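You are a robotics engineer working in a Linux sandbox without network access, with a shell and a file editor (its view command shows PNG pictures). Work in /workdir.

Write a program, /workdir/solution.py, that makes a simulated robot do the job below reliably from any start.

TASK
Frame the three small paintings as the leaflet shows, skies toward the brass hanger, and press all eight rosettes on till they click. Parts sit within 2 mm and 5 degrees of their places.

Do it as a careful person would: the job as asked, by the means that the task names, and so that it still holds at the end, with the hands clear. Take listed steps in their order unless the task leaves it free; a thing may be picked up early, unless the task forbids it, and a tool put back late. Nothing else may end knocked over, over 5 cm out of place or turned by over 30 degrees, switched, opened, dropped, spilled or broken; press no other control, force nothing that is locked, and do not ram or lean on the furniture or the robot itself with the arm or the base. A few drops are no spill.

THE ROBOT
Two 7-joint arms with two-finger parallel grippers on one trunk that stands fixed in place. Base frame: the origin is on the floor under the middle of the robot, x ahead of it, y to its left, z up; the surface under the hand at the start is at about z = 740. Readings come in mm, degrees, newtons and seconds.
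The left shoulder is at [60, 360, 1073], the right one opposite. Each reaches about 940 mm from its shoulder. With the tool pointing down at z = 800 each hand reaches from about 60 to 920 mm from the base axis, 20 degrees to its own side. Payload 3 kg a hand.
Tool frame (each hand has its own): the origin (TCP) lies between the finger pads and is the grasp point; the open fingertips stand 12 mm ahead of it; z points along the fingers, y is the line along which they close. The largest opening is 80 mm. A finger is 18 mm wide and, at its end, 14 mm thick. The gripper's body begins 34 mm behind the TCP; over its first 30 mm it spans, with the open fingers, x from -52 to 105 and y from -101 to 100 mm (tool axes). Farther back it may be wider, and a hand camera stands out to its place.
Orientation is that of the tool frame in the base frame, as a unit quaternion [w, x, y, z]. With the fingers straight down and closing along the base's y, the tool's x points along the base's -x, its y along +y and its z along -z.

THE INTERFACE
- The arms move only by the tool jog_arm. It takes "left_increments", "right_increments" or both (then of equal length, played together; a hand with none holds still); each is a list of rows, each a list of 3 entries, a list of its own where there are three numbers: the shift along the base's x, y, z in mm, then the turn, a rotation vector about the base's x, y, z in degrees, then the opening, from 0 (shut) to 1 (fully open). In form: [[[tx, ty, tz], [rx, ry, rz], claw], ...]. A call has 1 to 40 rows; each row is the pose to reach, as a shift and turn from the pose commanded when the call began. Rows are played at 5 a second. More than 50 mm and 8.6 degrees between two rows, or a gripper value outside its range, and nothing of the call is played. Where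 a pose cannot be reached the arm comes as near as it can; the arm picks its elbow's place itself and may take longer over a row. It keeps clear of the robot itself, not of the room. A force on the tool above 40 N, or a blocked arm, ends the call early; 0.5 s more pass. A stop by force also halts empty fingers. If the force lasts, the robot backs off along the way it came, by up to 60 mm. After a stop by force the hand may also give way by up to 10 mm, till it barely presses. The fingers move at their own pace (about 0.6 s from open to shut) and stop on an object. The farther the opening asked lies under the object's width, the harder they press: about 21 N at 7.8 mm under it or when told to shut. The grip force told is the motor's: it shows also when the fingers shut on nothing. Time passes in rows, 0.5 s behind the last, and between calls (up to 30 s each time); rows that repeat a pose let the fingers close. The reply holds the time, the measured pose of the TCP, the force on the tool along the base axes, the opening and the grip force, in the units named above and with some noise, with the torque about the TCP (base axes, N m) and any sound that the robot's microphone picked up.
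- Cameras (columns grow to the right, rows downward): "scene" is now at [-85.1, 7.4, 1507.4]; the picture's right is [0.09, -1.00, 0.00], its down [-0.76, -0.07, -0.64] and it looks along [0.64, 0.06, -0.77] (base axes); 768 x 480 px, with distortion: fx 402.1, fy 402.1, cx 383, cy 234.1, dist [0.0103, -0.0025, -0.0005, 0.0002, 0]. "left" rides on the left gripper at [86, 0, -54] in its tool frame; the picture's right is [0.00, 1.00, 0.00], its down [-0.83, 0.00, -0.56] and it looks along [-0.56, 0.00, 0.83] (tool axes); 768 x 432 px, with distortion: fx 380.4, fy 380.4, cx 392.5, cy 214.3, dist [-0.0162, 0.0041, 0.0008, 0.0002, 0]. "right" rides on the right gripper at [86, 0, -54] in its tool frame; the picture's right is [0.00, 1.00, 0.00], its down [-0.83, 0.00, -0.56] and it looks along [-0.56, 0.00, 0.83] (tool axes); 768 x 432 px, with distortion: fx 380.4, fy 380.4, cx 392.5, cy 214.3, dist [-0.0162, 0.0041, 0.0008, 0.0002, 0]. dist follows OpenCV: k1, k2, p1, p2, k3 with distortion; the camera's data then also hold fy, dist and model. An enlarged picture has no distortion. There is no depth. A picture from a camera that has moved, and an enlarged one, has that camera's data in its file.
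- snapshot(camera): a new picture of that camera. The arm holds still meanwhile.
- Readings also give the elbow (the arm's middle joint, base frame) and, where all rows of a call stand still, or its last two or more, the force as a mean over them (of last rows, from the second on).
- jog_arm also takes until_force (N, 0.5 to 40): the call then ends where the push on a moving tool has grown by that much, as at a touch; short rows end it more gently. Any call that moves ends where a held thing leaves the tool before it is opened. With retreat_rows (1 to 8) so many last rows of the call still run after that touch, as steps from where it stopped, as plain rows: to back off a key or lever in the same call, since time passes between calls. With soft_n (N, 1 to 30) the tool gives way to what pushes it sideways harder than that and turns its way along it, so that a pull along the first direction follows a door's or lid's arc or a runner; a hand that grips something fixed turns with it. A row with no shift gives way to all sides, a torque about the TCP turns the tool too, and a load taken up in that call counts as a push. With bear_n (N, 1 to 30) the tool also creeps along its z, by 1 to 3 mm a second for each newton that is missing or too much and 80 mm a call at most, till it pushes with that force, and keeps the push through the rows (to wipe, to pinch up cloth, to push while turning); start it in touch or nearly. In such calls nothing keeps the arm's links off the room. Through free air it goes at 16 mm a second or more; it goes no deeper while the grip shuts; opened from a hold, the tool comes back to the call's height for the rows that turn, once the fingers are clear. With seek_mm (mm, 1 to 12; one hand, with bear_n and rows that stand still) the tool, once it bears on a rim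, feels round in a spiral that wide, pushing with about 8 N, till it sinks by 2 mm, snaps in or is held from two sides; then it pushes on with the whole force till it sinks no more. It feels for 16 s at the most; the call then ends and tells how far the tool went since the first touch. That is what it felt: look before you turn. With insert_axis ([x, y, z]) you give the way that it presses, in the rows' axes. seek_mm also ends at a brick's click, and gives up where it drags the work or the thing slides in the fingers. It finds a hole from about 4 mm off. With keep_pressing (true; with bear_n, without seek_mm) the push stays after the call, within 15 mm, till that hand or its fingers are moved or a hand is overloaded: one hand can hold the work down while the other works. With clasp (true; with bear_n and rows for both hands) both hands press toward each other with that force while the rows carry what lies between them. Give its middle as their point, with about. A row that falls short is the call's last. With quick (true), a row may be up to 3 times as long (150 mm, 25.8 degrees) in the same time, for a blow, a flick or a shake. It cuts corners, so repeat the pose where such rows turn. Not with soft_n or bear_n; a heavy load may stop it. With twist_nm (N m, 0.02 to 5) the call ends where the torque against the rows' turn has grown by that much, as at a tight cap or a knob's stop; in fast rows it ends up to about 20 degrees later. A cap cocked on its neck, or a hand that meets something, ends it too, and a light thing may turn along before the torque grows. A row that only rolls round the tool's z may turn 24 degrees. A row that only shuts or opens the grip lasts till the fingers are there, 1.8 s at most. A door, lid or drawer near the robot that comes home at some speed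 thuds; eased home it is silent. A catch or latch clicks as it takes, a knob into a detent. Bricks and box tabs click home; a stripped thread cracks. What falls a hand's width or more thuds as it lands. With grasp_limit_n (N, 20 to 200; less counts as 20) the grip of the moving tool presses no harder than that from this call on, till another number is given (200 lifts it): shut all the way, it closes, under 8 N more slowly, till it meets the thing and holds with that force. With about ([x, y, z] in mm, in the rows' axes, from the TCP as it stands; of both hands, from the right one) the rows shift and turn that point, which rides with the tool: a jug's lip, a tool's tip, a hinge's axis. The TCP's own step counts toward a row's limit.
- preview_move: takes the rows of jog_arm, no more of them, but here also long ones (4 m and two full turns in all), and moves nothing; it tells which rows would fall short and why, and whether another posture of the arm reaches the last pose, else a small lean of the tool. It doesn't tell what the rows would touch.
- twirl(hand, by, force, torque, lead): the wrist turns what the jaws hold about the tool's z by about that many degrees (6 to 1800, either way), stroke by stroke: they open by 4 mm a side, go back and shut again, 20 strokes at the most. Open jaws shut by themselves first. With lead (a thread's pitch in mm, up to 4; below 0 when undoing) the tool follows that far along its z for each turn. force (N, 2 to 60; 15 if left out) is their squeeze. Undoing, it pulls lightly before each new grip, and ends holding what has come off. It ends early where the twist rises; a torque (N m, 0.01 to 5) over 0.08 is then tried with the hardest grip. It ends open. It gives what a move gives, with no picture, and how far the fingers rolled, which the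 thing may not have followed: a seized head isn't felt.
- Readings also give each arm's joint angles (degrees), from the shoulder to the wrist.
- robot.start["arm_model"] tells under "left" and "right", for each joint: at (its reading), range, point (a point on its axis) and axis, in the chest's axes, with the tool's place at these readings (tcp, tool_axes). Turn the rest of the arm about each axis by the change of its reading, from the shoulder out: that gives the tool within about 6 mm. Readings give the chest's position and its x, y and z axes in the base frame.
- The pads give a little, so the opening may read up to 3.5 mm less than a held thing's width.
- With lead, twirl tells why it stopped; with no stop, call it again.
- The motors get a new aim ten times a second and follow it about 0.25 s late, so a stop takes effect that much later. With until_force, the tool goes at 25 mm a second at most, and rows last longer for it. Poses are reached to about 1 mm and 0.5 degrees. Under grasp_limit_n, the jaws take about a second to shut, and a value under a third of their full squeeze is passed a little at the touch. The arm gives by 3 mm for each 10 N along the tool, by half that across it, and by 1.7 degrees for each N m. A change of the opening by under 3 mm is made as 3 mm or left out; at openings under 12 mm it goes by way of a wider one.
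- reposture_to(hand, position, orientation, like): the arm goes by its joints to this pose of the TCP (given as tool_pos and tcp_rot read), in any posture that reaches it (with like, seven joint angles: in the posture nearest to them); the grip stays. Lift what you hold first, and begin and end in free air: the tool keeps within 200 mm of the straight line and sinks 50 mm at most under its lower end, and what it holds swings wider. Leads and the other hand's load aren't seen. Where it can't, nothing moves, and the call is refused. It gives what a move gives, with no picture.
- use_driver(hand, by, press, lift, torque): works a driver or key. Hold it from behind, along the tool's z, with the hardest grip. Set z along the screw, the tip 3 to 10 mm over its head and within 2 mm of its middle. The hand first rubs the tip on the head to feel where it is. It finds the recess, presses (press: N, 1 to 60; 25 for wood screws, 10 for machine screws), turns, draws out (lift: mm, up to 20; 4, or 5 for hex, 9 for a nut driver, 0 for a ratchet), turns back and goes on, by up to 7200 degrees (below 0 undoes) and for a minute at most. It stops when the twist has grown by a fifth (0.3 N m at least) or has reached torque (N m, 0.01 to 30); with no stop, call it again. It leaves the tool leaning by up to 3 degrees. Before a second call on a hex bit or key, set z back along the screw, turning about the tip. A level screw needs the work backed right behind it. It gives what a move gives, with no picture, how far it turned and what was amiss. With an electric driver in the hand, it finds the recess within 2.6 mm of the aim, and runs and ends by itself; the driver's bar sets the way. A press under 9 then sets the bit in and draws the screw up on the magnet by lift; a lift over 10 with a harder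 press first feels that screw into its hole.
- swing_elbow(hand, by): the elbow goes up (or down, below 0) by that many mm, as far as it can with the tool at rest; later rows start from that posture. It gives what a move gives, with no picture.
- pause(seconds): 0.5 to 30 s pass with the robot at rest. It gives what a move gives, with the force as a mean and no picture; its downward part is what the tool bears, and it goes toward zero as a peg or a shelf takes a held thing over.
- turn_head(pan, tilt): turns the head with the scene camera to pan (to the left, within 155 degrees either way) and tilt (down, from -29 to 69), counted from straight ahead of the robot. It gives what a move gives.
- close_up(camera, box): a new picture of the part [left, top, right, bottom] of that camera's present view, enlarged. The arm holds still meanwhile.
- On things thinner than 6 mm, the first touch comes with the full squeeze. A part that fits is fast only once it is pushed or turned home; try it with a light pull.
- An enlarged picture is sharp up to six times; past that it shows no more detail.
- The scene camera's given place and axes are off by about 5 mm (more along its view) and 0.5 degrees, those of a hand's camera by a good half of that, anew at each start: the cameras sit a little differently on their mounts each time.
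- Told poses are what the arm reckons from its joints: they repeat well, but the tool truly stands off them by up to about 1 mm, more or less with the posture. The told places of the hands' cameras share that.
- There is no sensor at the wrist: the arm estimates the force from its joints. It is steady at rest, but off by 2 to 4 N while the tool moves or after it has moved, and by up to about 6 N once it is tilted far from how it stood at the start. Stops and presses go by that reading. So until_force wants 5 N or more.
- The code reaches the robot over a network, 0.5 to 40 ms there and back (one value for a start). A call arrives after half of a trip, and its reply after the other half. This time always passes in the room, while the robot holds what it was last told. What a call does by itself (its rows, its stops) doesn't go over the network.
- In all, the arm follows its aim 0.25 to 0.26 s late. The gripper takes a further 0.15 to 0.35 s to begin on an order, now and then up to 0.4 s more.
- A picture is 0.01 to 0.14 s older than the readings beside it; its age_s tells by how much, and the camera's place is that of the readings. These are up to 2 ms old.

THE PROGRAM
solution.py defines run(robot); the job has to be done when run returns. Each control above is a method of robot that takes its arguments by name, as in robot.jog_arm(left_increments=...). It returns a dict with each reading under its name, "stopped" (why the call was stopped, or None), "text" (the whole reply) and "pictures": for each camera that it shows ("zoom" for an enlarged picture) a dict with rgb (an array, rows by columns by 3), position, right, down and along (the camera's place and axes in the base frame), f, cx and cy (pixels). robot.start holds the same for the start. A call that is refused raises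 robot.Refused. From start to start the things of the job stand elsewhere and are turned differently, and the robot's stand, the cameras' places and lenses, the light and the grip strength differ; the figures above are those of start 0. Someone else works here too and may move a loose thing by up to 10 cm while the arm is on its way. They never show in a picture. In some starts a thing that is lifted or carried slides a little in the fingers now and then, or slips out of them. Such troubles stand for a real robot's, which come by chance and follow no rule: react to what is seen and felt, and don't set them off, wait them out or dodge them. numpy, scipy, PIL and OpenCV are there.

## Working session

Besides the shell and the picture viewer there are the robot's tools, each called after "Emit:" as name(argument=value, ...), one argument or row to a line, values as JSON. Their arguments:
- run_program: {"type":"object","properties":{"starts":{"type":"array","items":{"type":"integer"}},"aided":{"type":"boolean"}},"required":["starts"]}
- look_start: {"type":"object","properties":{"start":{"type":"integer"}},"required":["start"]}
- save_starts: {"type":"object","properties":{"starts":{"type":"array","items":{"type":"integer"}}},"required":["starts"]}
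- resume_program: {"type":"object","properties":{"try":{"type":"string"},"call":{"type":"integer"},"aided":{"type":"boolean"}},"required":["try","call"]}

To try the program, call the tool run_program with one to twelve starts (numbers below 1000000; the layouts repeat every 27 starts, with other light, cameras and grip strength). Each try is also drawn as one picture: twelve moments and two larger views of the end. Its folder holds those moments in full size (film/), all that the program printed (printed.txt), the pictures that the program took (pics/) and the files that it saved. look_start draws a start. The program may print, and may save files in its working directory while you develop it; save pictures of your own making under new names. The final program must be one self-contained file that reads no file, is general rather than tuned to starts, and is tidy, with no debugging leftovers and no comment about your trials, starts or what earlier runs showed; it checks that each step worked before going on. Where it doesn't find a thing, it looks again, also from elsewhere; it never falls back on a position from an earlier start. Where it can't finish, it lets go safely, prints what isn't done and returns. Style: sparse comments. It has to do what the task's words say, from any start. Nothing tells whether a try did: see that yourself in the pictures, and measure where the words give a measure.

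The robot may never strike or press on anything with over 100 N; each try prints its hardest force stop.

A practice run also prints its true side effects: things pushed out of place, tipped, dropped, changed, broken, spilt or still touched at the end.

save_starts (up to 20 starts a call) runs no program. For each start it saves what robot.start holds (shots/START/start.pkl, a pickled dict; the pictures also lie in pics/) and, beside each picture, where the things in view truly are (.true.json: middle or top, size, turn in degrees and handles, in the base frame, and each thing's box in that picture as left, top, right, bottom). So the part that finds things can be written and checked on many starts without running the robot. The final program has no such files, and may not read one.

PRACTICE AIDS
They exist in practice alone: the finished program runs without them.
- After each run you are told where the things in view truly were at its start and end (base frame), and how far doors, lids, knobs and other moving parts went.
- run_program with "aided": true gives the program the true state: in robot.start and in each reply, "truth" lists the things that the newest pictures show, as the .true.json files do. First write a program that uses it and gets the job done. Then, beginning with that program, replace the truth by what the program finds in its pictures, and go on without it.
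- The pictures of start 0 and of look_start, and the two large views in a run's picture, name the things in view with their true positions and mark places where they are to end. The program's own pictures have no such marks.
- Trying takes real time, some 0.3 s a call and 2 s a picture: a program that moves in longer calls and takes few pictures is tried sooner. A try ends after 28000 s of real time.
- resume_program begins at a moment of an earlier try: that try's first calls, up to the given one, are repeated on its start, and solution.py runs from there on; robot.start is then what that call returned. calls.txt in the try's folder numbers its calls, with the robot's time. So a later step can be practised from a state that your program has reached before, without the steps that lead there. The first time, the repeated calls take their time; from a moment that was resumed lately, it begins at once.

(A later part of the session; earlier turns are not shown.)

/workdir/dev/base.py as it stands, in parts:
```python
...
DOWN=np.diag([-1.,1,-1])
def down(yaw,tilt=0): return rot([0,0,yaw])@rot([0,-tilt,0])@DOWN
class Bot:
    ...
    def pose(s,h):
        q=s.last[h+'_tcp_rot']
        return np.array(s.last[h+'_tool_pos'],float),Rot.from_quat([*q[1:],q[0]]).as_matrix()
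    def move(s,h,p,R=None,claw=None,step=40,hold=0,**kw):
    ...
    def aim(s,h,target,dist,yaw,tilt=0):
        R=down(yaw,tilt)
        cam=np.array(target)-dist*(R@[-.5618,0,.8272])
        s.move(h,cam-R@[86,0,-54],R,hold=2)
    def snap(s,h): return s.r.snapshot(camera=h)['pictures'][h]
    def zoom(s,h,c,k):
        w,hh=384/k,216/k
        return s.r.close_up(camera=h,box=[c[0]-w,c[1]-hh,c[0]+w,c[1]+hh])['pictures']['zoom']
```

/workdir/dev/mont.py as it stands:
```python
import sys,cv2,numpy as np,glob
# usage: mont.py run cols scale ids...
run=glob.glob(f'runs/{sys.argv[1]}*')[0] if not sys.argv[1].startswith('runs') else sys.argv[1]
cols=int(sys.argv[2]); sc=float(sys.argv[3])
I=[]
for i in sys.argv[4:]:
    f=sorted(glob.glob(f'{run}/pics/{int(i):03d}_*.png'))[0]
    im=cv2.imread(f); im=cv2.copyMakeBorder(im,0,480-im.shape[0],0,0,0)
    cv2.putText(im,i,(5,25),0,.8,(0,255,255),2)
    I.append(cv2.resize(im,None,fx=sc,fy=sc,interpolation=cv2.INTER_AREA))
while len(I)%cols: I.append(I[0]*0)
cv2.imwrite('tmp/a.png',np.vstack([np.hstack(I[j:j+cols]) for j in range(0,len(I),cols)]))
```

Emit:
run_program(
  starts=[0],
  aided=true,
)

```text
start 0: the program ran to its end; ended at 55 s after 85 calls; force stops 0; side effects: none; picture: runs/005_start0/film.png
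truly, at the start (base frame, mm): small hill painting middle [400.0, -10.0, 744.0], turned 111.0 degrees; small field painting middle [898.0, -295.0, 744.0], turned 149.0 degrees; small moor painting middle [529.0, -134.0, 744.0], turned -52.0 degrees; long frame rail middle [434.0, 275.0, 749.0], turned 95.0 degrees; long frame rail middle [600.0, 318.0, 749.0], turned -86.0 degrees; short frame rail middle [741.0, 214.0, 749.0], turned -1.0 degrees; short frame rail middle [749.0, 274.0, 749.0], turned 10.0 degrees; short frame rail middle [941.0, 262.0, 749.0], turned -4.0 degrees; short frame rail middle [720.0, 406.0, 749.0], turned 88.0 degrees; brass rosette middle [723.0, -267.0, 747.0], turned 98.0 degrees; brass rosette middle [414.0, -230.0, 747.0], turned -108.0 degrees; brass rosette middle [671.0, -331.0, 747.0], turned -93.0 degrees; brass rosette middle [558.0, -403.0, 747.0], turned -114.0 degrees; brass rosette middle [762.0, -197.0, 747.0], turned -132.0 degrees; brass rosette middle [669.0, -382.0, 747.0], turned -174.0 degrees; brass rosette middle [519.0, -287.0, 747.0], turned 67.0 degrees
truly, at the end (base frame, mm): small hill painting middle [660.0, 106.0, 750.0], turned -90.0 degrees; small field painting middle [898.0, -295.0, 744.0], turned 149.0 degrees; small moor painting middle [529.0, -134.0, 744.0], turned -52.0 degrees; long frame rail middle [610.0, 31.0, 762.0], turned 90.0 degrees; long frame rail middle [600.0, 318.0, 749.0], turned -86.0 degrees; short frame rail middle [741.0, 214.0, 749.0], turned -1.0 degrees; short frame rail middle [749.0, 274.0, 749.0], turned 10.0 degrees; short frame rail middle [941.0, 262.0, 749.0], turned -4.0 degrees; short frame rail middle [720.0, 406.0, 749.0], turned 88.0 degrees; brass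 rosette middle [723.0, -267.0, 747.0], turned 98.0 degrees; brass rosette middle [414.0, -230.0, 747.0], turned -108.0 degrees; brass rosette middle [671.0, -331.0, 747.0], turned -93.0 degrees; brass rosette middle [558.0, -403.0, 747.0], turned -114.0 degrees; brass rosette middle [762.0, -197.0, 747.0], turned -132.0 degrees; brass rosette middle [669.0, -382.0, 747.0], turned -174.0 degrees; brass rosette middle [519.0, -287.0, 747.0], turned 67.0 degrees
: 'small hill painting', 'centre': [660.0, 105.0, 750.0], 'size': [58.0, 83.0, 9.0], 'yaw': -90.0, 'tilt': 0, 'foot_top_z': [746.0, 755.0]}
right to [ 450 -400  950] err [0.9 0.4 0.3] rot [-0.11 -0.11 -0.23] F [-0.4, -0.4, -0.8] w 60.9 0.1 stop None t 37.7
left to [433.5 275.1 830. ] err [0.  0.2 0. ] rot [ 0.08  0.08 -0.06] F [0.3, -0.3, 0.6] w 44.9 0.0 stop None t 40.6
left to [433.5 275.1 758. ] err [-0.6 -0.1 -0.3] rot [0.08 0.08 0.11] F [-0.2, -0.5, 2.0] w 44.9 0.1 stop None t 41.8
left to [433.5 275.1 758. ] err [ 0.6  0.2 -0.3] rot [-0.01  0.16  0.11] F [-0.9, -0.2, 0.5] w 44.9 0.1 stop None t 42.8
left to [433.5 275.1 758. ] err [-0.1  0.   0.4] rot [-0.22 -0.58  0.11] F [-1.7, -0.5, -0.1] w 23.5 21.5 stop None t 44.3
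   >> []
left to [433.5 275.1 810. ] err [-0.1  0.2  0. ] rot None F [-1.7, -0.3, -1.0] w 23.5 20.9 stop None t 45.2
   truth {'name': 'long frame rail', 'centre': [433.0, 276.0, 801.0], 'size': [293.0, 24.0, 18.0], 'yaw': 95.0, 'tilt': 0, 'foot_top_z': [792.0, 810.0]}
left to [609.7  31.7 810. ] err [-0.3 -0.7  0.2] rot [ 0.   -0.16 -0.08] F [-0.3, -0.2, 0.6] w 23.5 21.2 stop None t 47.4
left to [609.7  31.7 798. ] err [-0.2  0.3 -0.2] rot [ 0.08  0.08 -0.16] F [-1.8, -1.1, 0.3] w 23.5 20.9 stop None t 48.3
left to [609.7  31.7 798. ] err [-0.2  0.3 -0.1] rot [ 0.08  0.08 -0.16] F [-1.7, -1.1, 0.1] w 23.5 20.6 stop None t 49.3
   truth {'name': 'long frame rail', 'centre': [610.0, 32.0, 788.0], 'size': [293.0, 24.0, 18.0], 'yaw': 90.0, 'tilt': 1, 'foot_top_z': [778.0, 798.0]}
left to [609.7  31.7 764. ] err [ 0.4 -1.3  7.5] rot [ 0.41 -0.08 -0.  ] F [-0.7, -1.7, 2.5] w 23.5 21.2 stop stopped in row 12 (left hand): the force on the tool changed by as much as was asked; the commanded pose now lies on the row's line, as far along as the tool got t 52.3
   >> ["stopped in row 12 (left hand): the force on the tool changed by as much as was asked; the commanded pose now lies on the row's line, as far along as the tool got"]
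   truth {'name': 'long frame rail', 'centre': [610.0, 31.0, 762.0], 'size': [293.0, 24.0, 18.0], 'yaw': 90.0, 'tilt': 2, 'foot_top_z': [748.0, 776.0]}
left to [610.1  30.4 771.5] err [ 0.   0.8 -0.4] rot None F [0.5, -1.4, 0.8] w 33.6 0.0 stop None t 54.0
   >> []
left to [609.7  31.7 850. ] err [-0.1  0.   0.9] rot None F [-0.3, -0.7, -0.3] w 33.6 0.1 stop None t 55.0
   truth {'name': 'long frame rail', 'centre': [610.0, 31.0, 762.0], 'size': [293.0, 24.0, 18.0], 'yaw': 90.0, 'tilt': 2, 'foot_top_z': [748.0, 776.0]}
```

```bash
cd /workdir; d=$(ls -d runs/* | tail -1); echo $d; cut -c1-420 $d/printed.txt; ls $d/pics/*.png | xargs -n1 basename | tr '\n' ' '
```

```text
runs/005_start0
0 870 right hand would fall short: row 1 (row 1: the arm is stretched; short by 12.0 mm and 0.0 degrees; no clear posture reaches the last pose from here; it does with the tool turned by [0.0, -30.0, 0.0] degrees about the base axes) ['stopped', 'text', 'right hand would fall short', 'truth', 'pictures']
0 880 right hand would fall short: row 1 (row 1: the arm is stretched; short by 23.0 mm and 0.0 degrees; no clear posture reaches the last pose from here; it does with the tool turned by [0.0, -30.0, 0.0] degrees about the base axes) ['stopped', 'text', 'right hand would fall short', 'truth', 'pictures']
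10 900 right hand would fall short: row 1 (row 1: the arm is stretched; short by 11.0 mm and 0.0 degrees; no clear posture reaches the last pose from here) ['stopped', 'text', 'right hand would fall short', 'truth', 'pictures']
10 910 right hand would fall short: row 1 (row 1: the arm is stretched; short by 22.0 mm and 0.0 degrees; no clear posture reaches the last pose from here) ['stopped', 'text', 'right hand would fall short', 'truth', 'pictures']
20 920 right hand would fall short: row 1 (row 1: the arm is stretched; short by 4.0 mm and 0.0 degrees; no clear posture reaches the last pose from here) ['stopped', 'text', 'right hand would fall short', 'truth', 'pictures']
20 930 right hand would fall short: row 1 (row 1: the arm is stretched; short by 15.0 mm and 1.0 degrees; no clear posture reaches the last pose from here) ['stopped', 'text', 'right hand would fall short', 'truth', 'pictures']
30 940 right hand would fall short: row 1 (row 1: the arm is stretched; short by 5.0 mm and 0.0 degrees; no clear posture reaches the last pose from here) ['stopped', 'text', 'right hand would fall short', 'truth', 'pictures']
30 950 right hand would fall short: row 1 (row 1: the arm is stretched; short by 16.0 mm and 1.0 degrees; no clear posture reaches the last pose from here) ['stopped', 'text', 'right hand would fall short', 'truth', 'pictures']
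right to [560 -60 980] err [-0.4 -0.2  0. ] rot [-0.23  0.23  0.  ] F [0.6, 1.5, -1.5] w 23.7 0.0 stop None t 2.8
left to [560 170 960] err [-0.2  0.  -0.4] rot [ 0.03 -0.15 -0.21] F [-0.6, -0.2, 0.3] w 80.0 0.0 stop None t 5.7
right to [560 -60 980] err [ 0.1 -0.1  0.3] rot [0.08 0.24 0.16] F [1.1, 2.1, 0.0] w 23.7 0.1 stop None t 8.7
left to [500 400 980] err [0.3 0.3 0.1] rot [0. 0. 0.] F [-1.0, -1.5, 0.0] w 80.0 0.0 stop None t 11.7
right to [400. -10. 830.] err [-0.5  0.5 -0.1] rot [ 0.13 -0.09  0.2 ] F [0.9, 0.6, -1.0] w 71.8 0.1 stop None t 15.3
right to [400 -10 756] err [ 0.2 -0.8 -0.7] rot [-0.06  0.34 -0.02] F [0.2, -0.3, -0.1] w 71.8 0.0 stop None t 16.4
right to [400 -10 756] err [0.  0.1 0.4] rot [ 0.04 -0.23 -0.02] F [-0.5, -0.8, -0.1] w 71.8 0.0 stop None t 17.4
right to [400 -10 756] err [0.  0.  0.4] rot [-0.04  0.23  0.09] F [-0.8, 0.7, -1.3] w 56.9 20.9 stop None t 19.4
   >> []
right to [400 -10 810] err [ 0.1  0.5 -0.4] rot None F [0.9, 0.2, -2.4] w 56.9 21.2 stop None t 20.3
   truth {'name': 'small hill painting', 'centre': [400.0, -10.0, 798.0], 'size': [58.0, 83.0, 9.0], 'yaw': 111.0, 'tilt': 0, 'foot_top_z': [793.0, 802.0]}
right to [529.9  48.6 809.8] err [ 0.3 -0.2  0.3] rot [-0.13 -0.34  0.05] F [-0.9, -1.1, -0.9] w 56.9 21.0 stop None t 23.7
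right to [659.7 106.7 810. ] err [-0.9  0.  -0.4] rot [0.34 0.11 0.11] F [-1.4, -0.2, 0.1] w 56.9 21.1 stop None t 27.0
right to [659.7 106.7 775. ] err [ 0.3 -0.7  0.1] rot [-0.11  0.11 -0.46] F [0.2, 0.1, -0.6] w 56.9 21.1 stop None t 28.0
right to [659.7 106.7 775. ] err [0.3 0.7 0.3] rot [ 0.   -0.46  0.11] F [1.0, -0.2, -2.2] w 56.9 21.2 stop None t 28.9
   truth {'name': 'small hill painting', 'centre': [661.0, 107.0, 763.0], 'size': [58.0, 83.0, 9.0], 'yaw': -90.0, 'tilt': 0, 'foot_top_z': [759.0, 768.0]}
right to [659.7 106.7 760. ] err [0.8 0.4 5.4] rot [ 0.11 -0.23  0.23] F [0.2, 2.1, -0.3] w 56.9 20.5 stop stopped in row 6 (right hand): the force on the tool changed by as much as was asked; the commanded pose now lies on the row's line, as far along as the tool got t 30.7
   >> ["stopped in row 6 (right hand): the force on the tool changed by as much as was asked; the commanded pose now lies on the row's line, as far along as the tool got"]
   truth {'name': 'small hill painting', 'centre': [661.0, 107.0, 753.0], 'size': [58.0, 83.0, 9.0], 'yaw': -90.0, 'tilt': 0, 'foot_top_z': [749.0, 758.0]}
right to [660.5 107.1 765.4] err [0. 0. 0.] rot None F [1.2, 0.6, 0.7] w 60.9 0.2 stop None t 32.5
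   >> []
right to [659.7 106.7 850. ] err [-0.2 -0.1  0. ] rot None F [0.7, 1.1, -0.5] w 60.9 0.1 stop None t 33.6
   truth {'name': 'small hill painting', 'centre': [660.0, 105.0, 750.0], 'size': [58.0, 83.0, 9.0], 'yaw': -90.0, 'tilt': 0, 'foot_top_z': [746.0, 755.0]}
right to [ 450 -400  950] err [0.9 0.4 0.3] rot [-0.11 -0.11 -0.23] F [-0.4, -0.4, -0.8] w 60.9 0.1 stop None t 37.7
left to [433.5 275.1 830. ] err [0.  0.2 0. ] rot [ 0.08  0.08 -0.06] F [0.3, -0.3, 0.6] w 44.9 0.0 stop None t 40.6
left to [433.5 275.1 758. ] err [-0.6 -0.1 -0.3] rot [0.08 0.08 0.11] F [-0.2, -0.5, 2.0] w 44.9 0.1 stop None t 41.8
left to [433.5 275.1 758. ] err [ 0.6  0.2 -0.3] rot [-0.01  0.16  0.11] F [-0.9, -0.2, 0.5] w 44.9 0.1 stop None t 42.8
left to [433.5 275.1 758. ] err [-0.1  0.   0.4] rot [-0.22 -0.58  0.11] F [-1.7, -0.5, -0.1] w 23.5 21.5 stop None t 44.3
   >> []
left to [433.5 275.1 810. ] err [-0.1  0.2  0. ] rot None F [-1.7, -0.3, -1.0] w 23.5 20.9 stop None t 45.2
   truth {'name': 'long frame rail', 'centre': [433.0, 276.0, 801.0], 'size': [293.0, 24.0, 18.0], 'yaw': 95.0, 'tilt': 0, 'foot_top_z': [792.0, 810.0]}
left to [609.7  31.7 810. ] err [-0.3 -0.7  0.2] rot [ 0.   -0.16 -0.08] F [-0.3, -0.2, 0.6] w 23.5 21.2 stop None t 47.4
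left to [609.7  31.7 798. ] err [-0.2  0.3 -0.2] rot [ 0.08  0.08 -0.16] F [-1.8, -1.1, 0.3] w 23.5 20.9 stop None t 48.3
left to [609.7  31.7 798. ] err [-0.2  0.3 -0.1] rot [ 0.08  0.08 -0.16] F [-1.7, -1.1, 0.1] w 23.5 20.6 stop None t 49.3
   truth {'name': 'long frame rail', 'centre': [610.0, 32.0, 788.0], 'size': [293.0, 24.0, 18.0], 'yaw': 90.0, 'tilt': 1, 'foot_top_z': [778.0, 798.0]}
left to [609.7  31.7 764. ] err [ 0.4 -1.3  7.5] rot [ 0.41 -0.08 -0.  ] F [-0.7, -1.7, 2.5] w 23.5 21.2 stop stopped in row 12 (left hand): the force on the tool changed by as much as was asked; the commanded pose now lies on the row's line, as far along as the tool got t 52.3
   >> ["stopped in row 12 (left hand): the force on the tool changed by as much as was asked; the commanded pose now lies on the row's line, as far along as the tool got"]
   truth {'name': 'long frame rail', 'centre': [610.0, 31.0, 762.0], 'size': [293.0, 24.0, 18.0], 'yaw': 90.0, 'tilt': 2, 'foot_top_z': [748.0, 776.0]}
left to [610.1  30.4 771.5] err [ 0.   0.8 -0.4] rot None F [0.5, -1.4, 0.8] w 33.6 0.0 stop None t 54.0
   >> []
left to [609.7  31.7 850. ] err [-0.1  0.   0.9] rot None F [-0.3, -0.7, -0.3] w 33.6 0.1 stop None t 55.0
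   truth {'name': 'long frame rail', 'centre': [610.0, 31.0, 762.0], 'size': [293.0, 24.0, 18.0], 'yaw': 90.0, 'tilt': 2, 'foot_top_z': [748.0, 776.0]}
000_left.png 000_right.png 000_scene.png 047_left.png 048_zoom.png 050_left.png 051_zoom.png 055_right.png 061_right.png 068_right.png 070_right.png 073_right.png 077_left.png 083_left.png 088_left.png 090_left.png 094_left.png 
```

```bash
cd /workdir; python3 dev/mont.py 005 2 1 48 51 68 73 88 94
```

```text
(no output)
```

View /workdir/tmp/a.png

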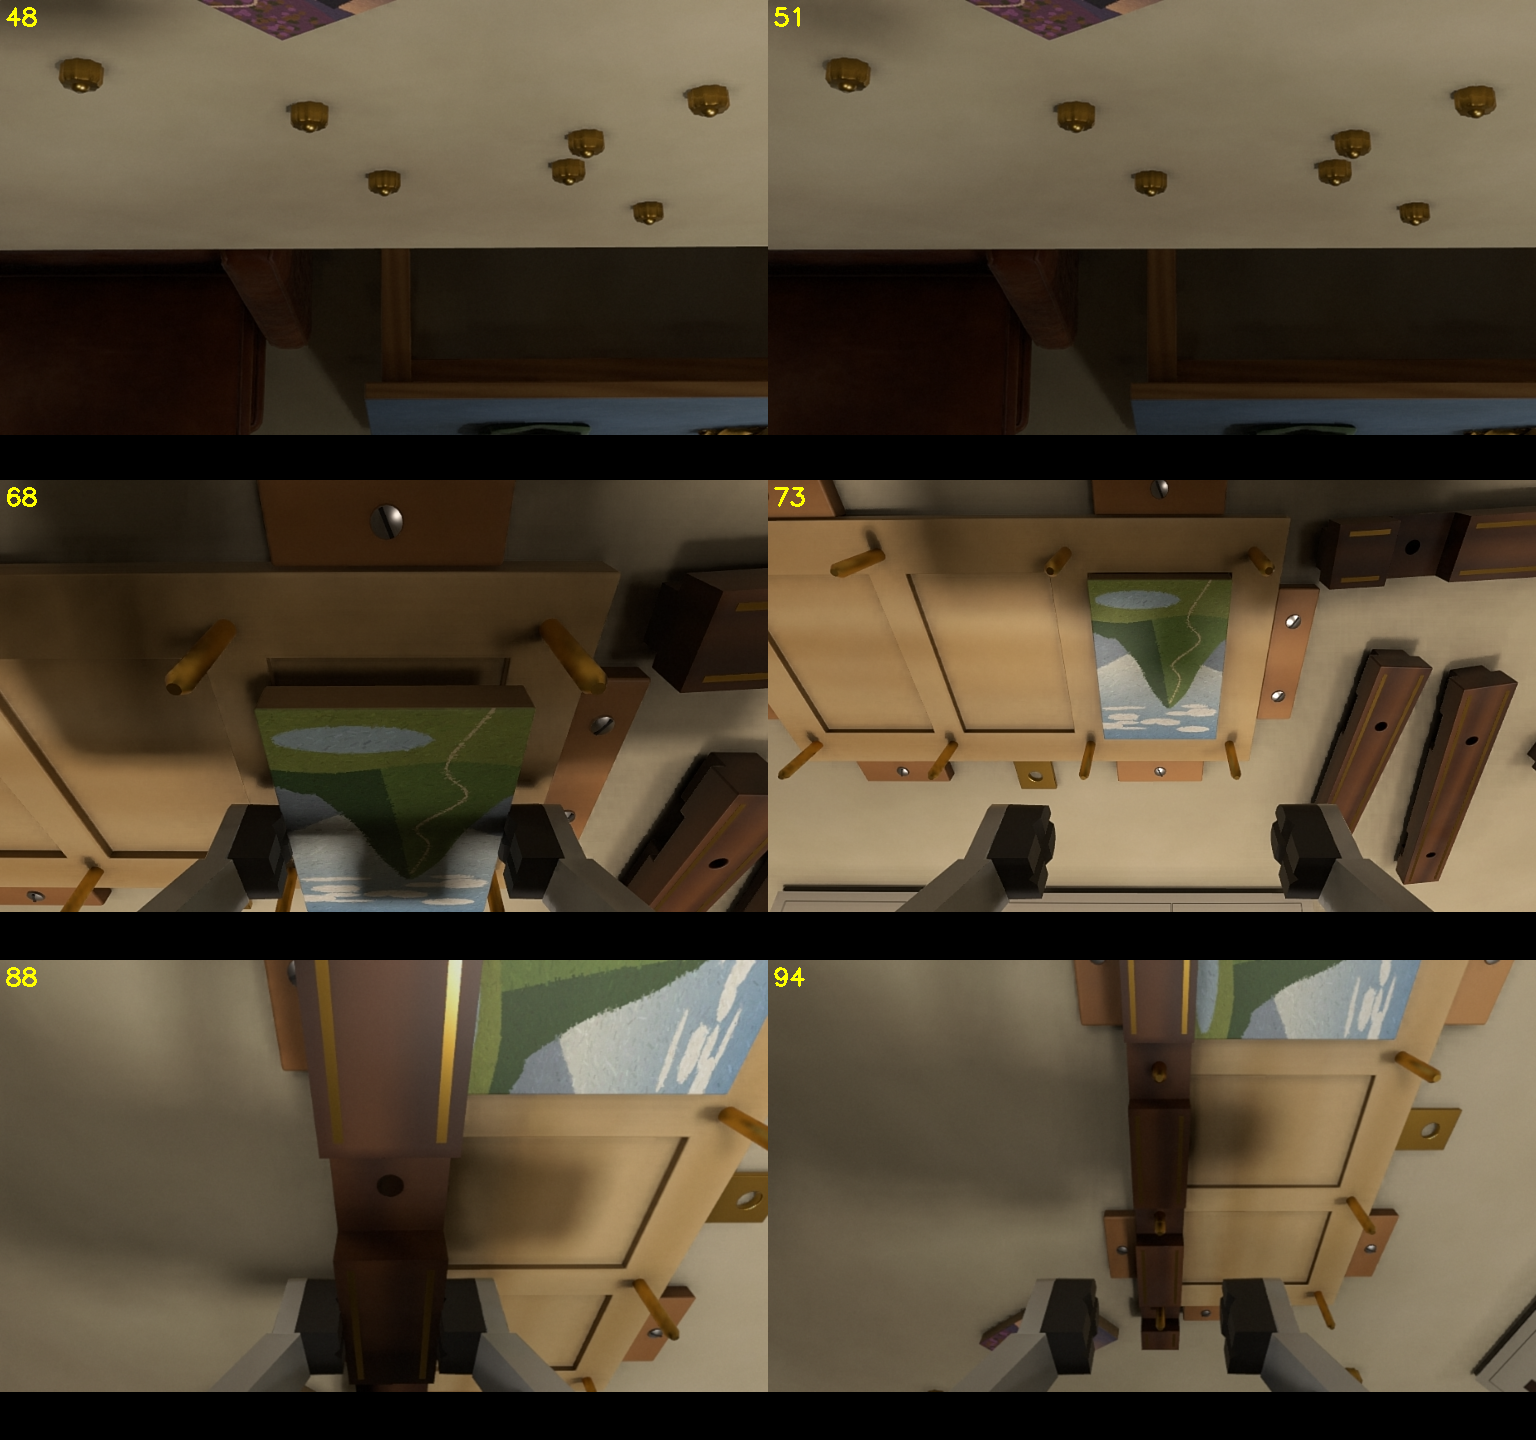

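```bash
cd /workdir; cat dev/base.py > solution.py; cat >> solution.py <<'E'
def run(robot):
    b=Bot(robot)
    b.move('left',[500,400,980])
    b.move('right',[660,-40,830],down(0),.3,hold=2)
    h='right'
    def rel(d,w=(0,0,0),n=1,hold=0,tag=''):
        p0,R0=b.pose(h)
        rows=[[[x*i/n for x in d],[x*i/n for x in w],b.claw[h]] for i in list(range(1,n+1))+[n]*hold]
        b.last=robot.jog_arm(right_increments=rows)
        p,R=b.pose(h); c=robot.snapshot(camera=h)['pictures'][h] if tag else None
        print(d,w,n,hold,'->',np.round(p-[660,-40,830],1),np.round(np.degrees(Rot.from_matrix(R@DOWN.T).as_rotvec()),2),b.last['right_joint angles'],b.last['right_force'],'' if c is None else (c['position'],c['along']))
    for i in range(5): rel([0,0,0],hold=i)
    for i in range(3):
        b.last=robot.pause(seconds=1); print('pause',b.last['right_tool_pos'],b.last['right_tcp_rot'])
    for i in range(4): rel([.3,0,0])
    for i in range(4): rel([-.3,0,0])
    for i in range(4): rel([0,.3,0])
    for i in range(4): rel([0,-.3,0])
    for i in range(6): rel([0,0,-3],n=3)
    for i in range(3): rel([0,0,6],n=1)
    for i in range(3): rel([0,0,0],[0,.2,0])
    for i in range(3): rel([0,0,0],[0,-.2,0])
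    for i in range(3):
        rel([0,30,0]); rel([0,-30,0],tag='x')
    b.move('right',[560,-60,980],down(0),.3)
    b.aim('left',[560,-60,1000],260,-90,50); b.snap('left'); b.zoom('left',[392,214],3)
    b.move('right',[560,-60,980],down(90),.3); b.snap('left'); b.zoom('left',[392,214],3)
E
```

```text
(no output)
```

Emit:
run_program(
  starts=[0],
  aided=true,
)

```text
start 0: the program ran to its end; ended at 55 s after 57 calls; force stops 0; side effects: none; picture: runs/006_start0/film.png
truly, at the start (base frame, mm): small hill painting middle [400.0, -10.0, 744.0], turned 111.0 degrees; small field painting middle [898.0, -295.0, 744.0], turned 149.0 degrees; small moor painting middle [529.0, -134.0, 744.0], turned -52.0 degrees; long frame rail middle [434.0, 275.0, 749.0], turned 95.0 degrees; long frame rail middle [600.0, 318.0, 749.0], turned -86.0 degrees; short frame rail middle [741.0, 214.0, 749.0], turned -1.0 degrees; short frame rail middle [749.0, 274.0, 749.0], turned 10.0 degrees; short frame rail middle [941.0, 262.0, 749.0], turned -4.0 degrees; short frame rail middle [720.0, 406.0, 749.0], turned 88.0 degrees; brass rosette middle [723.0, -267.0, 747.0], turned 98.0 degrees; brass rosette middle [414.0, -230.0, 747.0], turned -108.0 degrees; brass rosette middle [671.0, -331.0, 747.0], turned -93.0 degrees; brass rosette middle [558.0, -403.0, 747.0], turned -114.0 degrees; brass rosette middle [762.0, -197.0, 747.0], turned -132.0 degrees; brass rosette middle [669.0, -382.0, 747.0], turned -174.0 degrees; brass rosette middle [519.0, -287.0, 747.0], turned 67.0 degrees
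truly, at the end (base frame, mm): small hill painting middle [400.0, -10.0, 744.0], turned 111.0 degrees; small field painting middle [898.0, -295.0, 744.0], turned 149.0 degrees; small moor painting middle [529.0, -134.0, 744.0], turned -52.0 degrees; long frame rail middle [434.0, 275.0, 749.0], turned 95.0 degrees; long frame rail middle [600.0, 318.0, 749.0], turned -86.0 degrees; short frame rail middle [741.0, 214.0, 749.0], turned -1.0 degrees; short frame rail middle [749.0, 274.0, 749.0], turned 10.0 degrees; short frame rail middle [941.0, 262.0, 749.0], turned -4.0 degrees; short frame rail middle [720.0, 406.0, 749.0], turned 88.0 degrees; brass rosette middle [723.0, -267.0, 747.0], turned 98.0 degrees; brass rosette middle [414.0, -230.0, 747.0], turned -108.0 degrees; brass rosette middle [671.0, -331.0, 747.0], turned -93.0 degrees; brass rosette middle [558.0, -403.0, 747.0], turned -114.0 degrees; brass rosette middle [762.0, -197.0, 747.0], turned -132.0 degrees; brass rosette middle [669.0, -382.0, 747.0], turned -174.0 degrees; brass rosette middle [519.0, -287.0, 747.0], turned 67.0 degrees
9.9, 43.0, 9.2, 95.4, -9.3, 42.5, 33.6] [-0.8, -0.2, 0.1] 
[0, 0, 6] (0, 0, 0) 1 0 -> [  0.3   0.  -11.6] [-0.11  0.11  0.  ] [19.9, 42.4, 9.3, 95.5, -9.2, 43.0, 33.5] [-0.9, 1.3, -0.7] 
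[0, 0, 6] (0, 0, 0) 1 0 -> [-0.1 -0.1 -6.1] [-0.11  0.23  0.  ] [19.8, 41.8, 9.4, 95.6, -9.1, 43.6, 33.4] [1.3, 0.7, -2.2] 
[0, 0, 6] (0, 0, 0) 1 0 -> [-0.3 -0.4  0.2] [-0.11  0.23  0.  ] [19.7, 41.1, 9.5, 95.8, -9.0, 44.0, 33.3] [0.7, -0.3, -0.2] 
[0, 0, 0] [0, 0.2, 0] 1 0 -> [-0.3 -0.2  0.5] [-0.11  0.23  0.  ] [19.7, 41.1, 9.5, 95.8, -9.0, 44.1, 33.3] [0.6, -0.2, -0.2] 
[0, 0, 0] [0, 0.2, 0] 1 0 -> [-0.3 -0.2  0.4] [-0.11  0.23  0.  ] [19.7, 41.1, 9.5, 95.8, -9.0, 44.1, 33.3] [0.7, -0.1, -0.1] 
[0, 0, 0] [0, 0.2, 0] 1 0 -> [-0.2 -0.2  0.3] [-0.11  0.69  0.  ] [19.6, 41.3, 9.6, 95.3, -8.7, 44.8, 33.1] [0.2, 0.3, -1.7] 
[0, 0, 0] [0, -0.2, 0] 1 0 -> [-0.2 -0.2  0.4] [-0.11  0.69  0.  ] [19.6, 41.3, 9.6, 95.3, -8.7, 44.8, 33.1] [-0.1, 0.3, -1.5] 
[0, 0, 0] [0, -0.2, 0] 1 0 -> [-0.3 -0.2  0.6] [-0.11  0.23  0.11] [19.7, 41.1, 9.5, 95.8, -9.0, 44.1, 33.3] [1.0, -0.6, -0.2] 
[0, 0, 0] [0, -0.2, 0] 1 0 -> [-0.3 -0.2  0.4] [-0.11  0.23  0.  ] [19.7, 41.1, 9.5, 95.8, -8.9, 44.1, 33.3] [1.1, -0.6, -0.2] 
[0, 30, 0] (0, 0, 0) 1 0 -> [-0.1 29.5 -0.1] [-0.23  0.23  0.  ] [22.2, 43.4, 9.5, 91.5, -9.1, 46.1, 35.5] [2.1, -2.2, -1.5] 
[0, -30, 0] (0, 0, 0) 1 0 -> [ 0.  -0.2  0.4] [0.   0.11 0.  ] [19.8, 41.0, 9.4, 95.8, -8.8, 44.0, 33.3] [-0.4, 0.6, -0.9] (array([573.7, -39. , 885.3]), array([ 0.5599, -0.0009, -0.8286]))
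[0, 30, 0] (0, 0, 0) 1 0 -> [-0.1 29.4 -0.3] [-0.23  0.23  0.  ] [22.3, 43.5, 9.4, 91.4, -9.0, 46.1, 35.4] [0.6, -0.5, -0.1] 
[0, -30, 0] (0, 0, 0) 1 0 -> [-0.8 -0.6  0.7] [0.11 0.   0.  ] [19.9, 40.8, 9.3, 96.2, -8.7, 43.7, 33.2] [1.7, -0.2, -1.7] (array([573. , -39.2, 885.2]), array([ 5.612e-01, -4.000e-04, -8.277e-01]))
[0, 30, 0] (0, 0, 0) 1 0 -> [-0.3 29.2  0.2] [0.   0.11 0.  ] [22.3, 43.2, 9.3, 91.8, -8.8, 45.7, 35.3] [-0.6, -2.1, -0.7] 
[0, -30, 0] (0, 0, 0) 1 0 -> [-0.3 -0.2  0.3] [0.11 0.   0.11] [19.9, 40.9, 9.2, 96.0, -8.5, 43.6, 33.0] [-0.5, 1.0, 1.1] (array([573.6, -39.4, 885. ]), array([ 0.5617,  0.0019, -0.8274]))
right to [560 -60 980] err [0.5 0.6 0. ] rot [0.   0.11 0.  ] F [0.3, 1.2, -1.0] w 23.7 0.1 stop None t 47.9
left to [ 560.   102.  1057.5] err [ 0.  -0.3  0.1] rot [-0.01 -0.08  0.22] F [0.0, 0.0, -0.4] w 80.0 0.0 stop None t 51.4
right to [560 -60 980] err [ 0.2  0.6 -0.1] rot [ 0.32 -0.32  0.  ] F [2.5, 0.8, 1.4] w 23.7 0.1 stop None t 54.4
```

```bash
cd /workdir; d=$(ls -d runs/* | tail -1); echo $d; cut -c1-220 $d/printed.txt; ls $d/pics/*.png | xargs -n1 basename | tr '\n' ' '; python3 dev/mont.py $d 2 1 $(ls $d/pics/*.png | xargs -n1 basename | tail -4 | cut -c1-3)
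```

```text
runs/006_start0
left to [500 400 980] err [ 0.  -0.2  0.3] rot None F [-0.8, -0.2, 0.8] w 80.0 0.0 stop None t 1.8
right to [660 -40 830] err [-0.7 -0.1  0.2] rot [-0.11  0.23  0.11] F [0.0, -0.1, -0.8] w 23.7 0.0 stop None t 4.5
[0, 0, 0] (0, 0, 0) 1 0 -> [-0.6 -0.4  0.4] [-0.11  0.23  0.  ] [19.6, 41.0, 9.6, 95.9, -9.0, 44.0, 33.4] [0.3, -0.2, -1.1] 
[0, 0, 0] (0, 0, 0) 1 1 -> [-0.6 -0.4  0.4] [-0.11  0.23  0.  ] [19.6, 41.0, 9.6, 95.9, -9.0, 44.0, 33.4] [0.3, -0.4, -0.9] 
[0, 0, 0] (0, 0, 0) 1 2 -> [-0.6 -0.4  0.4] [-0.11  0.23  0.  ] [19.6, 41.0, 9.6, 95.9, -9.0, 44.0, 33.4] [0.4, -0.2, -1.0] 
[0, 0, 0] (0, 0, 0) 1 3 -> [-0.6 -0.4  0.4] [-0.11  0.23  0.  ] [19.6, 41.0, 9.6, 95.9, -9.0, 44.0, 33.4] [0.5, -0.3, -1.0] 
[0, 0, 0] (0, 0, 0) 1 4 -> [-0.6 -0.4  0.4] [-0.11  0.23  0.  ] [19.6, 41.0, 9.6, 95.9, -9.0, 44.0, 33.4] [0.4, -0.2, -1.1] 
pause [659.4, -40.4, 830.4] [-0.002, 0.0, 1.0, -0.001]
pause [659.4, -40.4, 830.4] [-0.002, 0.0, 1.0, -0.001]
pause [659.4, -40.4, 830.4] [-0.002, 0.0, 1.0, -0.001]
[0.3, 0, 0] (0, 0, 0) 1 0 -> [ 0.5 -0.2  0.3] [-0.11  0.23  0.  ] [19.6, 41.2, 9.6, 95.6, -9.0, 44.2, 33.4] [0.2, 0.2, -0.1] 
[0.3, 0, 0] (0, 0, 0) 1 0 -> [ 0.3 -0.3  0.1] [-0.11  0.23  0.  ] [19.6, 41.2, 9.6, 95.6, -9.0, 44.2, 33.4] [0.6, 0.1, 0.1] 
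[0.3, 0, 0] (0, 0, 0) 1 0 -> [ 0.4 -0.3  0.2] [-0.11  0.23  0.  ] [19.6, 41.2, 9.6, 95.6, -9.0, 44.2, 33.4] [0.5, 0.1, 0.1] 
[0.3, 0, 0] (0, 0, 0) 1 0 -> [ 0.4 -0.3  0.2] [-0.11  0.23  0.  ] [19.6, 41.2, 9.6, 95.6, -9.0, 44.2, 33.4] [0.5, 0.0, 0.2] 
[-0.3, 0, 0] (0, 0, 0) 1 0 -> [ 0.4 -0.3  0.2] [-0.11  0.23  0.  ] [19.6, 41.2, 9.6, 95.6, -9.0, 44.2, 33.4] [0.5, 0.1, 0.2] 
[-0.3, 0, 0] (0, 0, 0) 1 0 -> [ 0.4 -0.3  0.2] [-0.11  0.23  0.  ] [19.6, 41.2, 9.6, 95.6, -9.0, 44.2, 33.4] [0.5, 0.1, 0.1] 
[-0.3, 0, 0] (0, 0, 0) 1 0 -> [ 0.4 -0.3  0.2] [-0.11  0.23  0.  ] [19.6, 41.2, 9.6, 95.6, -9.0, 44.2, 33.4] [0.5, 0.2, 0.2] 
[-0.3, 0, 0] (0, 0, 0) 1 0 -> [-0.8 -0.2  0.2] [-0.11  0.23  0.  ] [19.6, 41.0, 9.6, 95.9, -9.0, 44.0, 33.4] [0.6, -0.8, 0.5] 
[0, 0.3, 0] (0, 0, 0) 1 0 -> [-0.6 -0.2  0.2] [-0.11  0.23  0.  ] [19.7, 41.0, 9.6, 95.9, -9.0, 44.0, 33.4] [0.7, -0.7, 0.3] 
[0, 0.3, 0] (0, 0, 0) 1 0 -> [-0.7  0.8  0.1] [-0.11  0.23  0.  ] [19.7, 41.1, 9.6, 95.8, -9.0, 44.1, 33.5] [-0.1, 0.7, 0.6] 
[0, 0.3, 0] (0, 0, 0) 1 0 -> [-0.7  0.7  0.2] [-0.11  0.23  0.  ] [19.7, 41.1, 9.6, 95.8, -9.0, 44.1, 33.5] [0.1, 0.6, 0.5] 
[0, 0.3, 0] (0, 0, 0) 1 0 -> [-0.7  0.7  0.2] [-0.11  0.23  0.  ] [19.7, 41.1, 9.6, 95.8, -9.0, 44.1, 33.5] [0.0, 0.6, 0.4] 
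[0, -0.3, 0] (0, 0, 0) 1 0 -> [-0.7  0.7  0.2] [-0.11  0.23  0.  ] [19.7, 41.1, 9.6, 95.8, -9.0, 44.1, 33.5] [0.1, 0.7, 0.5] 
[0, -0.3, 0] (0, 0, 0) 1 0 -> [-0.7  0.7  0.2] [-0.11  0.23  0.  ] [19.7, 41.1, 9.6, 95.8, -9.0, 44.1, 33.5] [-0.1, 0.7, 0.5] 
[0, -0.3, 0] (0, 0, 0) 1 0 -> [-0.7  0.7  0.2] [-0.11  0.23  0.  ] [19.7, 41.1, 9.6, 95.8, -9.0, 44.1, 33.5] [0.1, 0.7, 0.5] 
[0, -0.3, 0] (0, 0, 0) 1 0 -> [-0.4 -0.5  0.4] [-0.11  0.23  0.  ] [19.6, 41.0, 9.6, 95.9, -9.0, 44.0, 33.4] [0.7, 0.3, -0.3] 
[0, 0, -3] (0, 0, 0) 3 0 -> [-0.3 -0.4 -3.4] [-0.11  0.23  0.  ] [19.7, 41.4, 9.5, 95.8, -9.1, 43.7, 33.4] [0.3, -1.5, -1.7] 
[0, 0, -3] (0, 0, 0) 3 0 -> [-0.3 -0.3 -5.7] [-0.11  0.23  0.  ] [19.7, 41.7, 9.5, 95.7, -9.1, 43.5, 33.4] [0.9, 0.3, -1.7] 
[0, 0, -3] (0, 0, 0) 3 0 -> [-0.2 -0.3 -9.4] [-0.11  0.23  0.  ] [19.8, 42.1, 9.4, 95.6, -9.2, 43.2, 33.5] [0.6, 1.2, 0.6] 
[0, 0, -3] (0, 0, 0) 3 0 -> [  0.   -0.3 -11.5] [-0.11  0.23  0.  ] [19.8, 42.3, 9.3, 95.5, -9.2, 43.1, 33.5] [1.9, 1.3, -0.3] 
[0, 0, -3] (0, 0, 0) 3 0 -> [ -0.1  -0.1 -15.1] [-0.11  0.23  0.  ] [19.9, 42.7, 9.3, 95.5, -9.3, 42.8, 33.5] [-0.4, 0.1, -0.8] 
[0, 0, -3] (0, 0, 0) 3 0 -> [ -0.2  -0.3 -17.7] [-0.11  0.23  0.  ] [19.9, 43.0, 9.2, 95.4, -9.3, 42.5, 33.6] [-0.8, -0.2, 0.1] 
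[0, 0, 6] (0, 0, 0) 1 0 -> [  0.3   0.  -11.6] [-0.11  0.11  0.  ] [19.9, 42.4, 9.3, 95.5, -9.2, 43.0, 33.5] [-0.9, 1.3, -0.7] 
[0, 0, 6] (0, 0, 0) 1 0 -> [-0.1 -0.1 -6.1] [-0.11  0.23  0.  ] [19.8, 41.8, 9.4, 95.6, -9.1, 43.6, 33.4] [1.3, 0.7, -2.2] 
[0, 0, 6] (0, 0, 0) 1 0 -> [-0.3 -0.4  0.2] [-0.11  0.23  0.  ] [19.7, 41.1, 9.5, 95.8, -9.0, 44.0, 33.3] [0.7, -0.3, -0.2] 
[0, 0, 0] [0, 0.2, 0] 1 0 -> [-0.3 -0.2  0.5] [-0.11  0.23  0.  ] [19.7, 41.1, 9.5, 95.8, -9.0, 44.1, 33.3] [0.6, -0.2, -0.2] 
[0, 0, 0] [0, 0.2, 0] 1 0 -> [-0.3 -0.2  0.4] [-0.11  0.23  0.  ] [19.7, 41.1, 9.5, 95.8, -9.0, 44.1, 33.3] [0.7, -0.1, -0.1] 
[0, 0, 0] [0, 0.2, 0] 1 0 -> [-0.2 -0.2  0.3] [-0.11  0.69  0.  ] [19.6, 41.3, 9.6, 95.3, -8.7, 44.8, 33.1] [0.2, 0.3, -1.7] 
[0, 0, 0] [0, -0.2, 0] 1 0 -> [-0.2 -0.2  0.4] [-0.11  0.69  0.  ] [19.6, 41.3, 9.6, 95.3, -8.7, 44.8, 33.1] [-0.1, 0.3, -1.5] 
[0, 0, 0] [0, -0.2, 0] 1 0 -> [-0.3 -0.2  0.6] [-0.11  0.23  0.11] [19.7, 41.1, 9.5, 95.8, -9.0, 44.1, 33.3] [1.0, -0.6, -0.2] 
[0, 0, 0] [0, -0.2, 0] 1 0 -> [-0.3 -0.2  0.4] [-0.11  0.23  0.  ] [19.7, 41.1, 9.5, 95.8, -8.9, 44.1, 33.3] [1.1, -0.6, -0.2] 
[0, 30, 0] (0, 0, 0) 1 0 -> [-0.1 29.5 -0.1] [-0.23  0.23  0.  ] [22.2, 43.4, 9.5, 91.5, -9.1, 46.1, 35.5] [2.1, -2.2, -1.5] 
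[0, -30, 0] (0, 0, 0) 1 0 -> [ 0.  -0.2  0.4] [0.   0.11 0.  ] [19.8, 41.0, 9.4, 95.8, -8.8, 44.0, 33.3] [-0.4, 0.6, -0.9] (array([573.7, -39. , 885.3]), array([ 0.5599, -0.0009, -0.8286]))
[0, 30, 0] (0, 0, 0) 1 0 -> [-0.1 29.4 -0.3] [-0.23  0.23  0.  ] [22.3, 43.5, 9.4, 91.4, -9.0, 46.1, 35.4] [0.6, -0.5, -0.1] 
[0, -30, 0] (0, 0, 0) 1 0 -> [-0.8 -0.6  0.7] [0.11 0.   0.  ] [19.9, 40.8, 9.3, 96.2, -8.7, 43.7, 33.2] [1.7, -0.2, -1.7] (array([573. , -39.2, 885.2]), array([ 5.612e-01, -4.000e-04, -8.277e-01]))
[0, 30, 0] (0, 0, 0) 1 0 -> [-0.3 29.2  0.2] [0.   0.11 0.  ] [22.3, 43.2, 9.3, 91.8, -8.8, 45.7, 35.3] [-0.6, -2.1, -0.7] 
[0, -30, 0] (0, 0, 0) 1 0 -> [-0.3 -0.2  0.3] [0.11 0.   0.11] [19.9, 40.9, 9.2, 96.0, -8.5, 43.6, 33.0] [-0.5, 1.0, 1.1] (array([573.6, -39.4, 885. ]), array([ 0.5617,  0.0019, -0.8274]))
right to [560 -60 980] err [0.5 0.6 0. ] rot [0.   0.11 0.  ] F [0.3, 1.2, -1.0] w 23.7 0.1 stop None t 47.9
left to [ 560.   102.  1057.5] err [ 0.  -0.3  0.1] rot [-0.01 -0.08  0.22] F [0.0, 0.0, -0.4] w 80.0 0.0 stop None t 51.4
right to [560 -60 980] err [ 0.2  0.6 -0.1] rot [ 0.32 -0.32  0.  ] F [2.5, 0.8, 1.4] w 23.7 0.1 stop None t 54.4
000_left.png 000_right.png 000_scene.png 051_right.png 054_right.png 058_right.png 062_left.png 063_zoom.png 065_left.png 066_zoom.png 
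```

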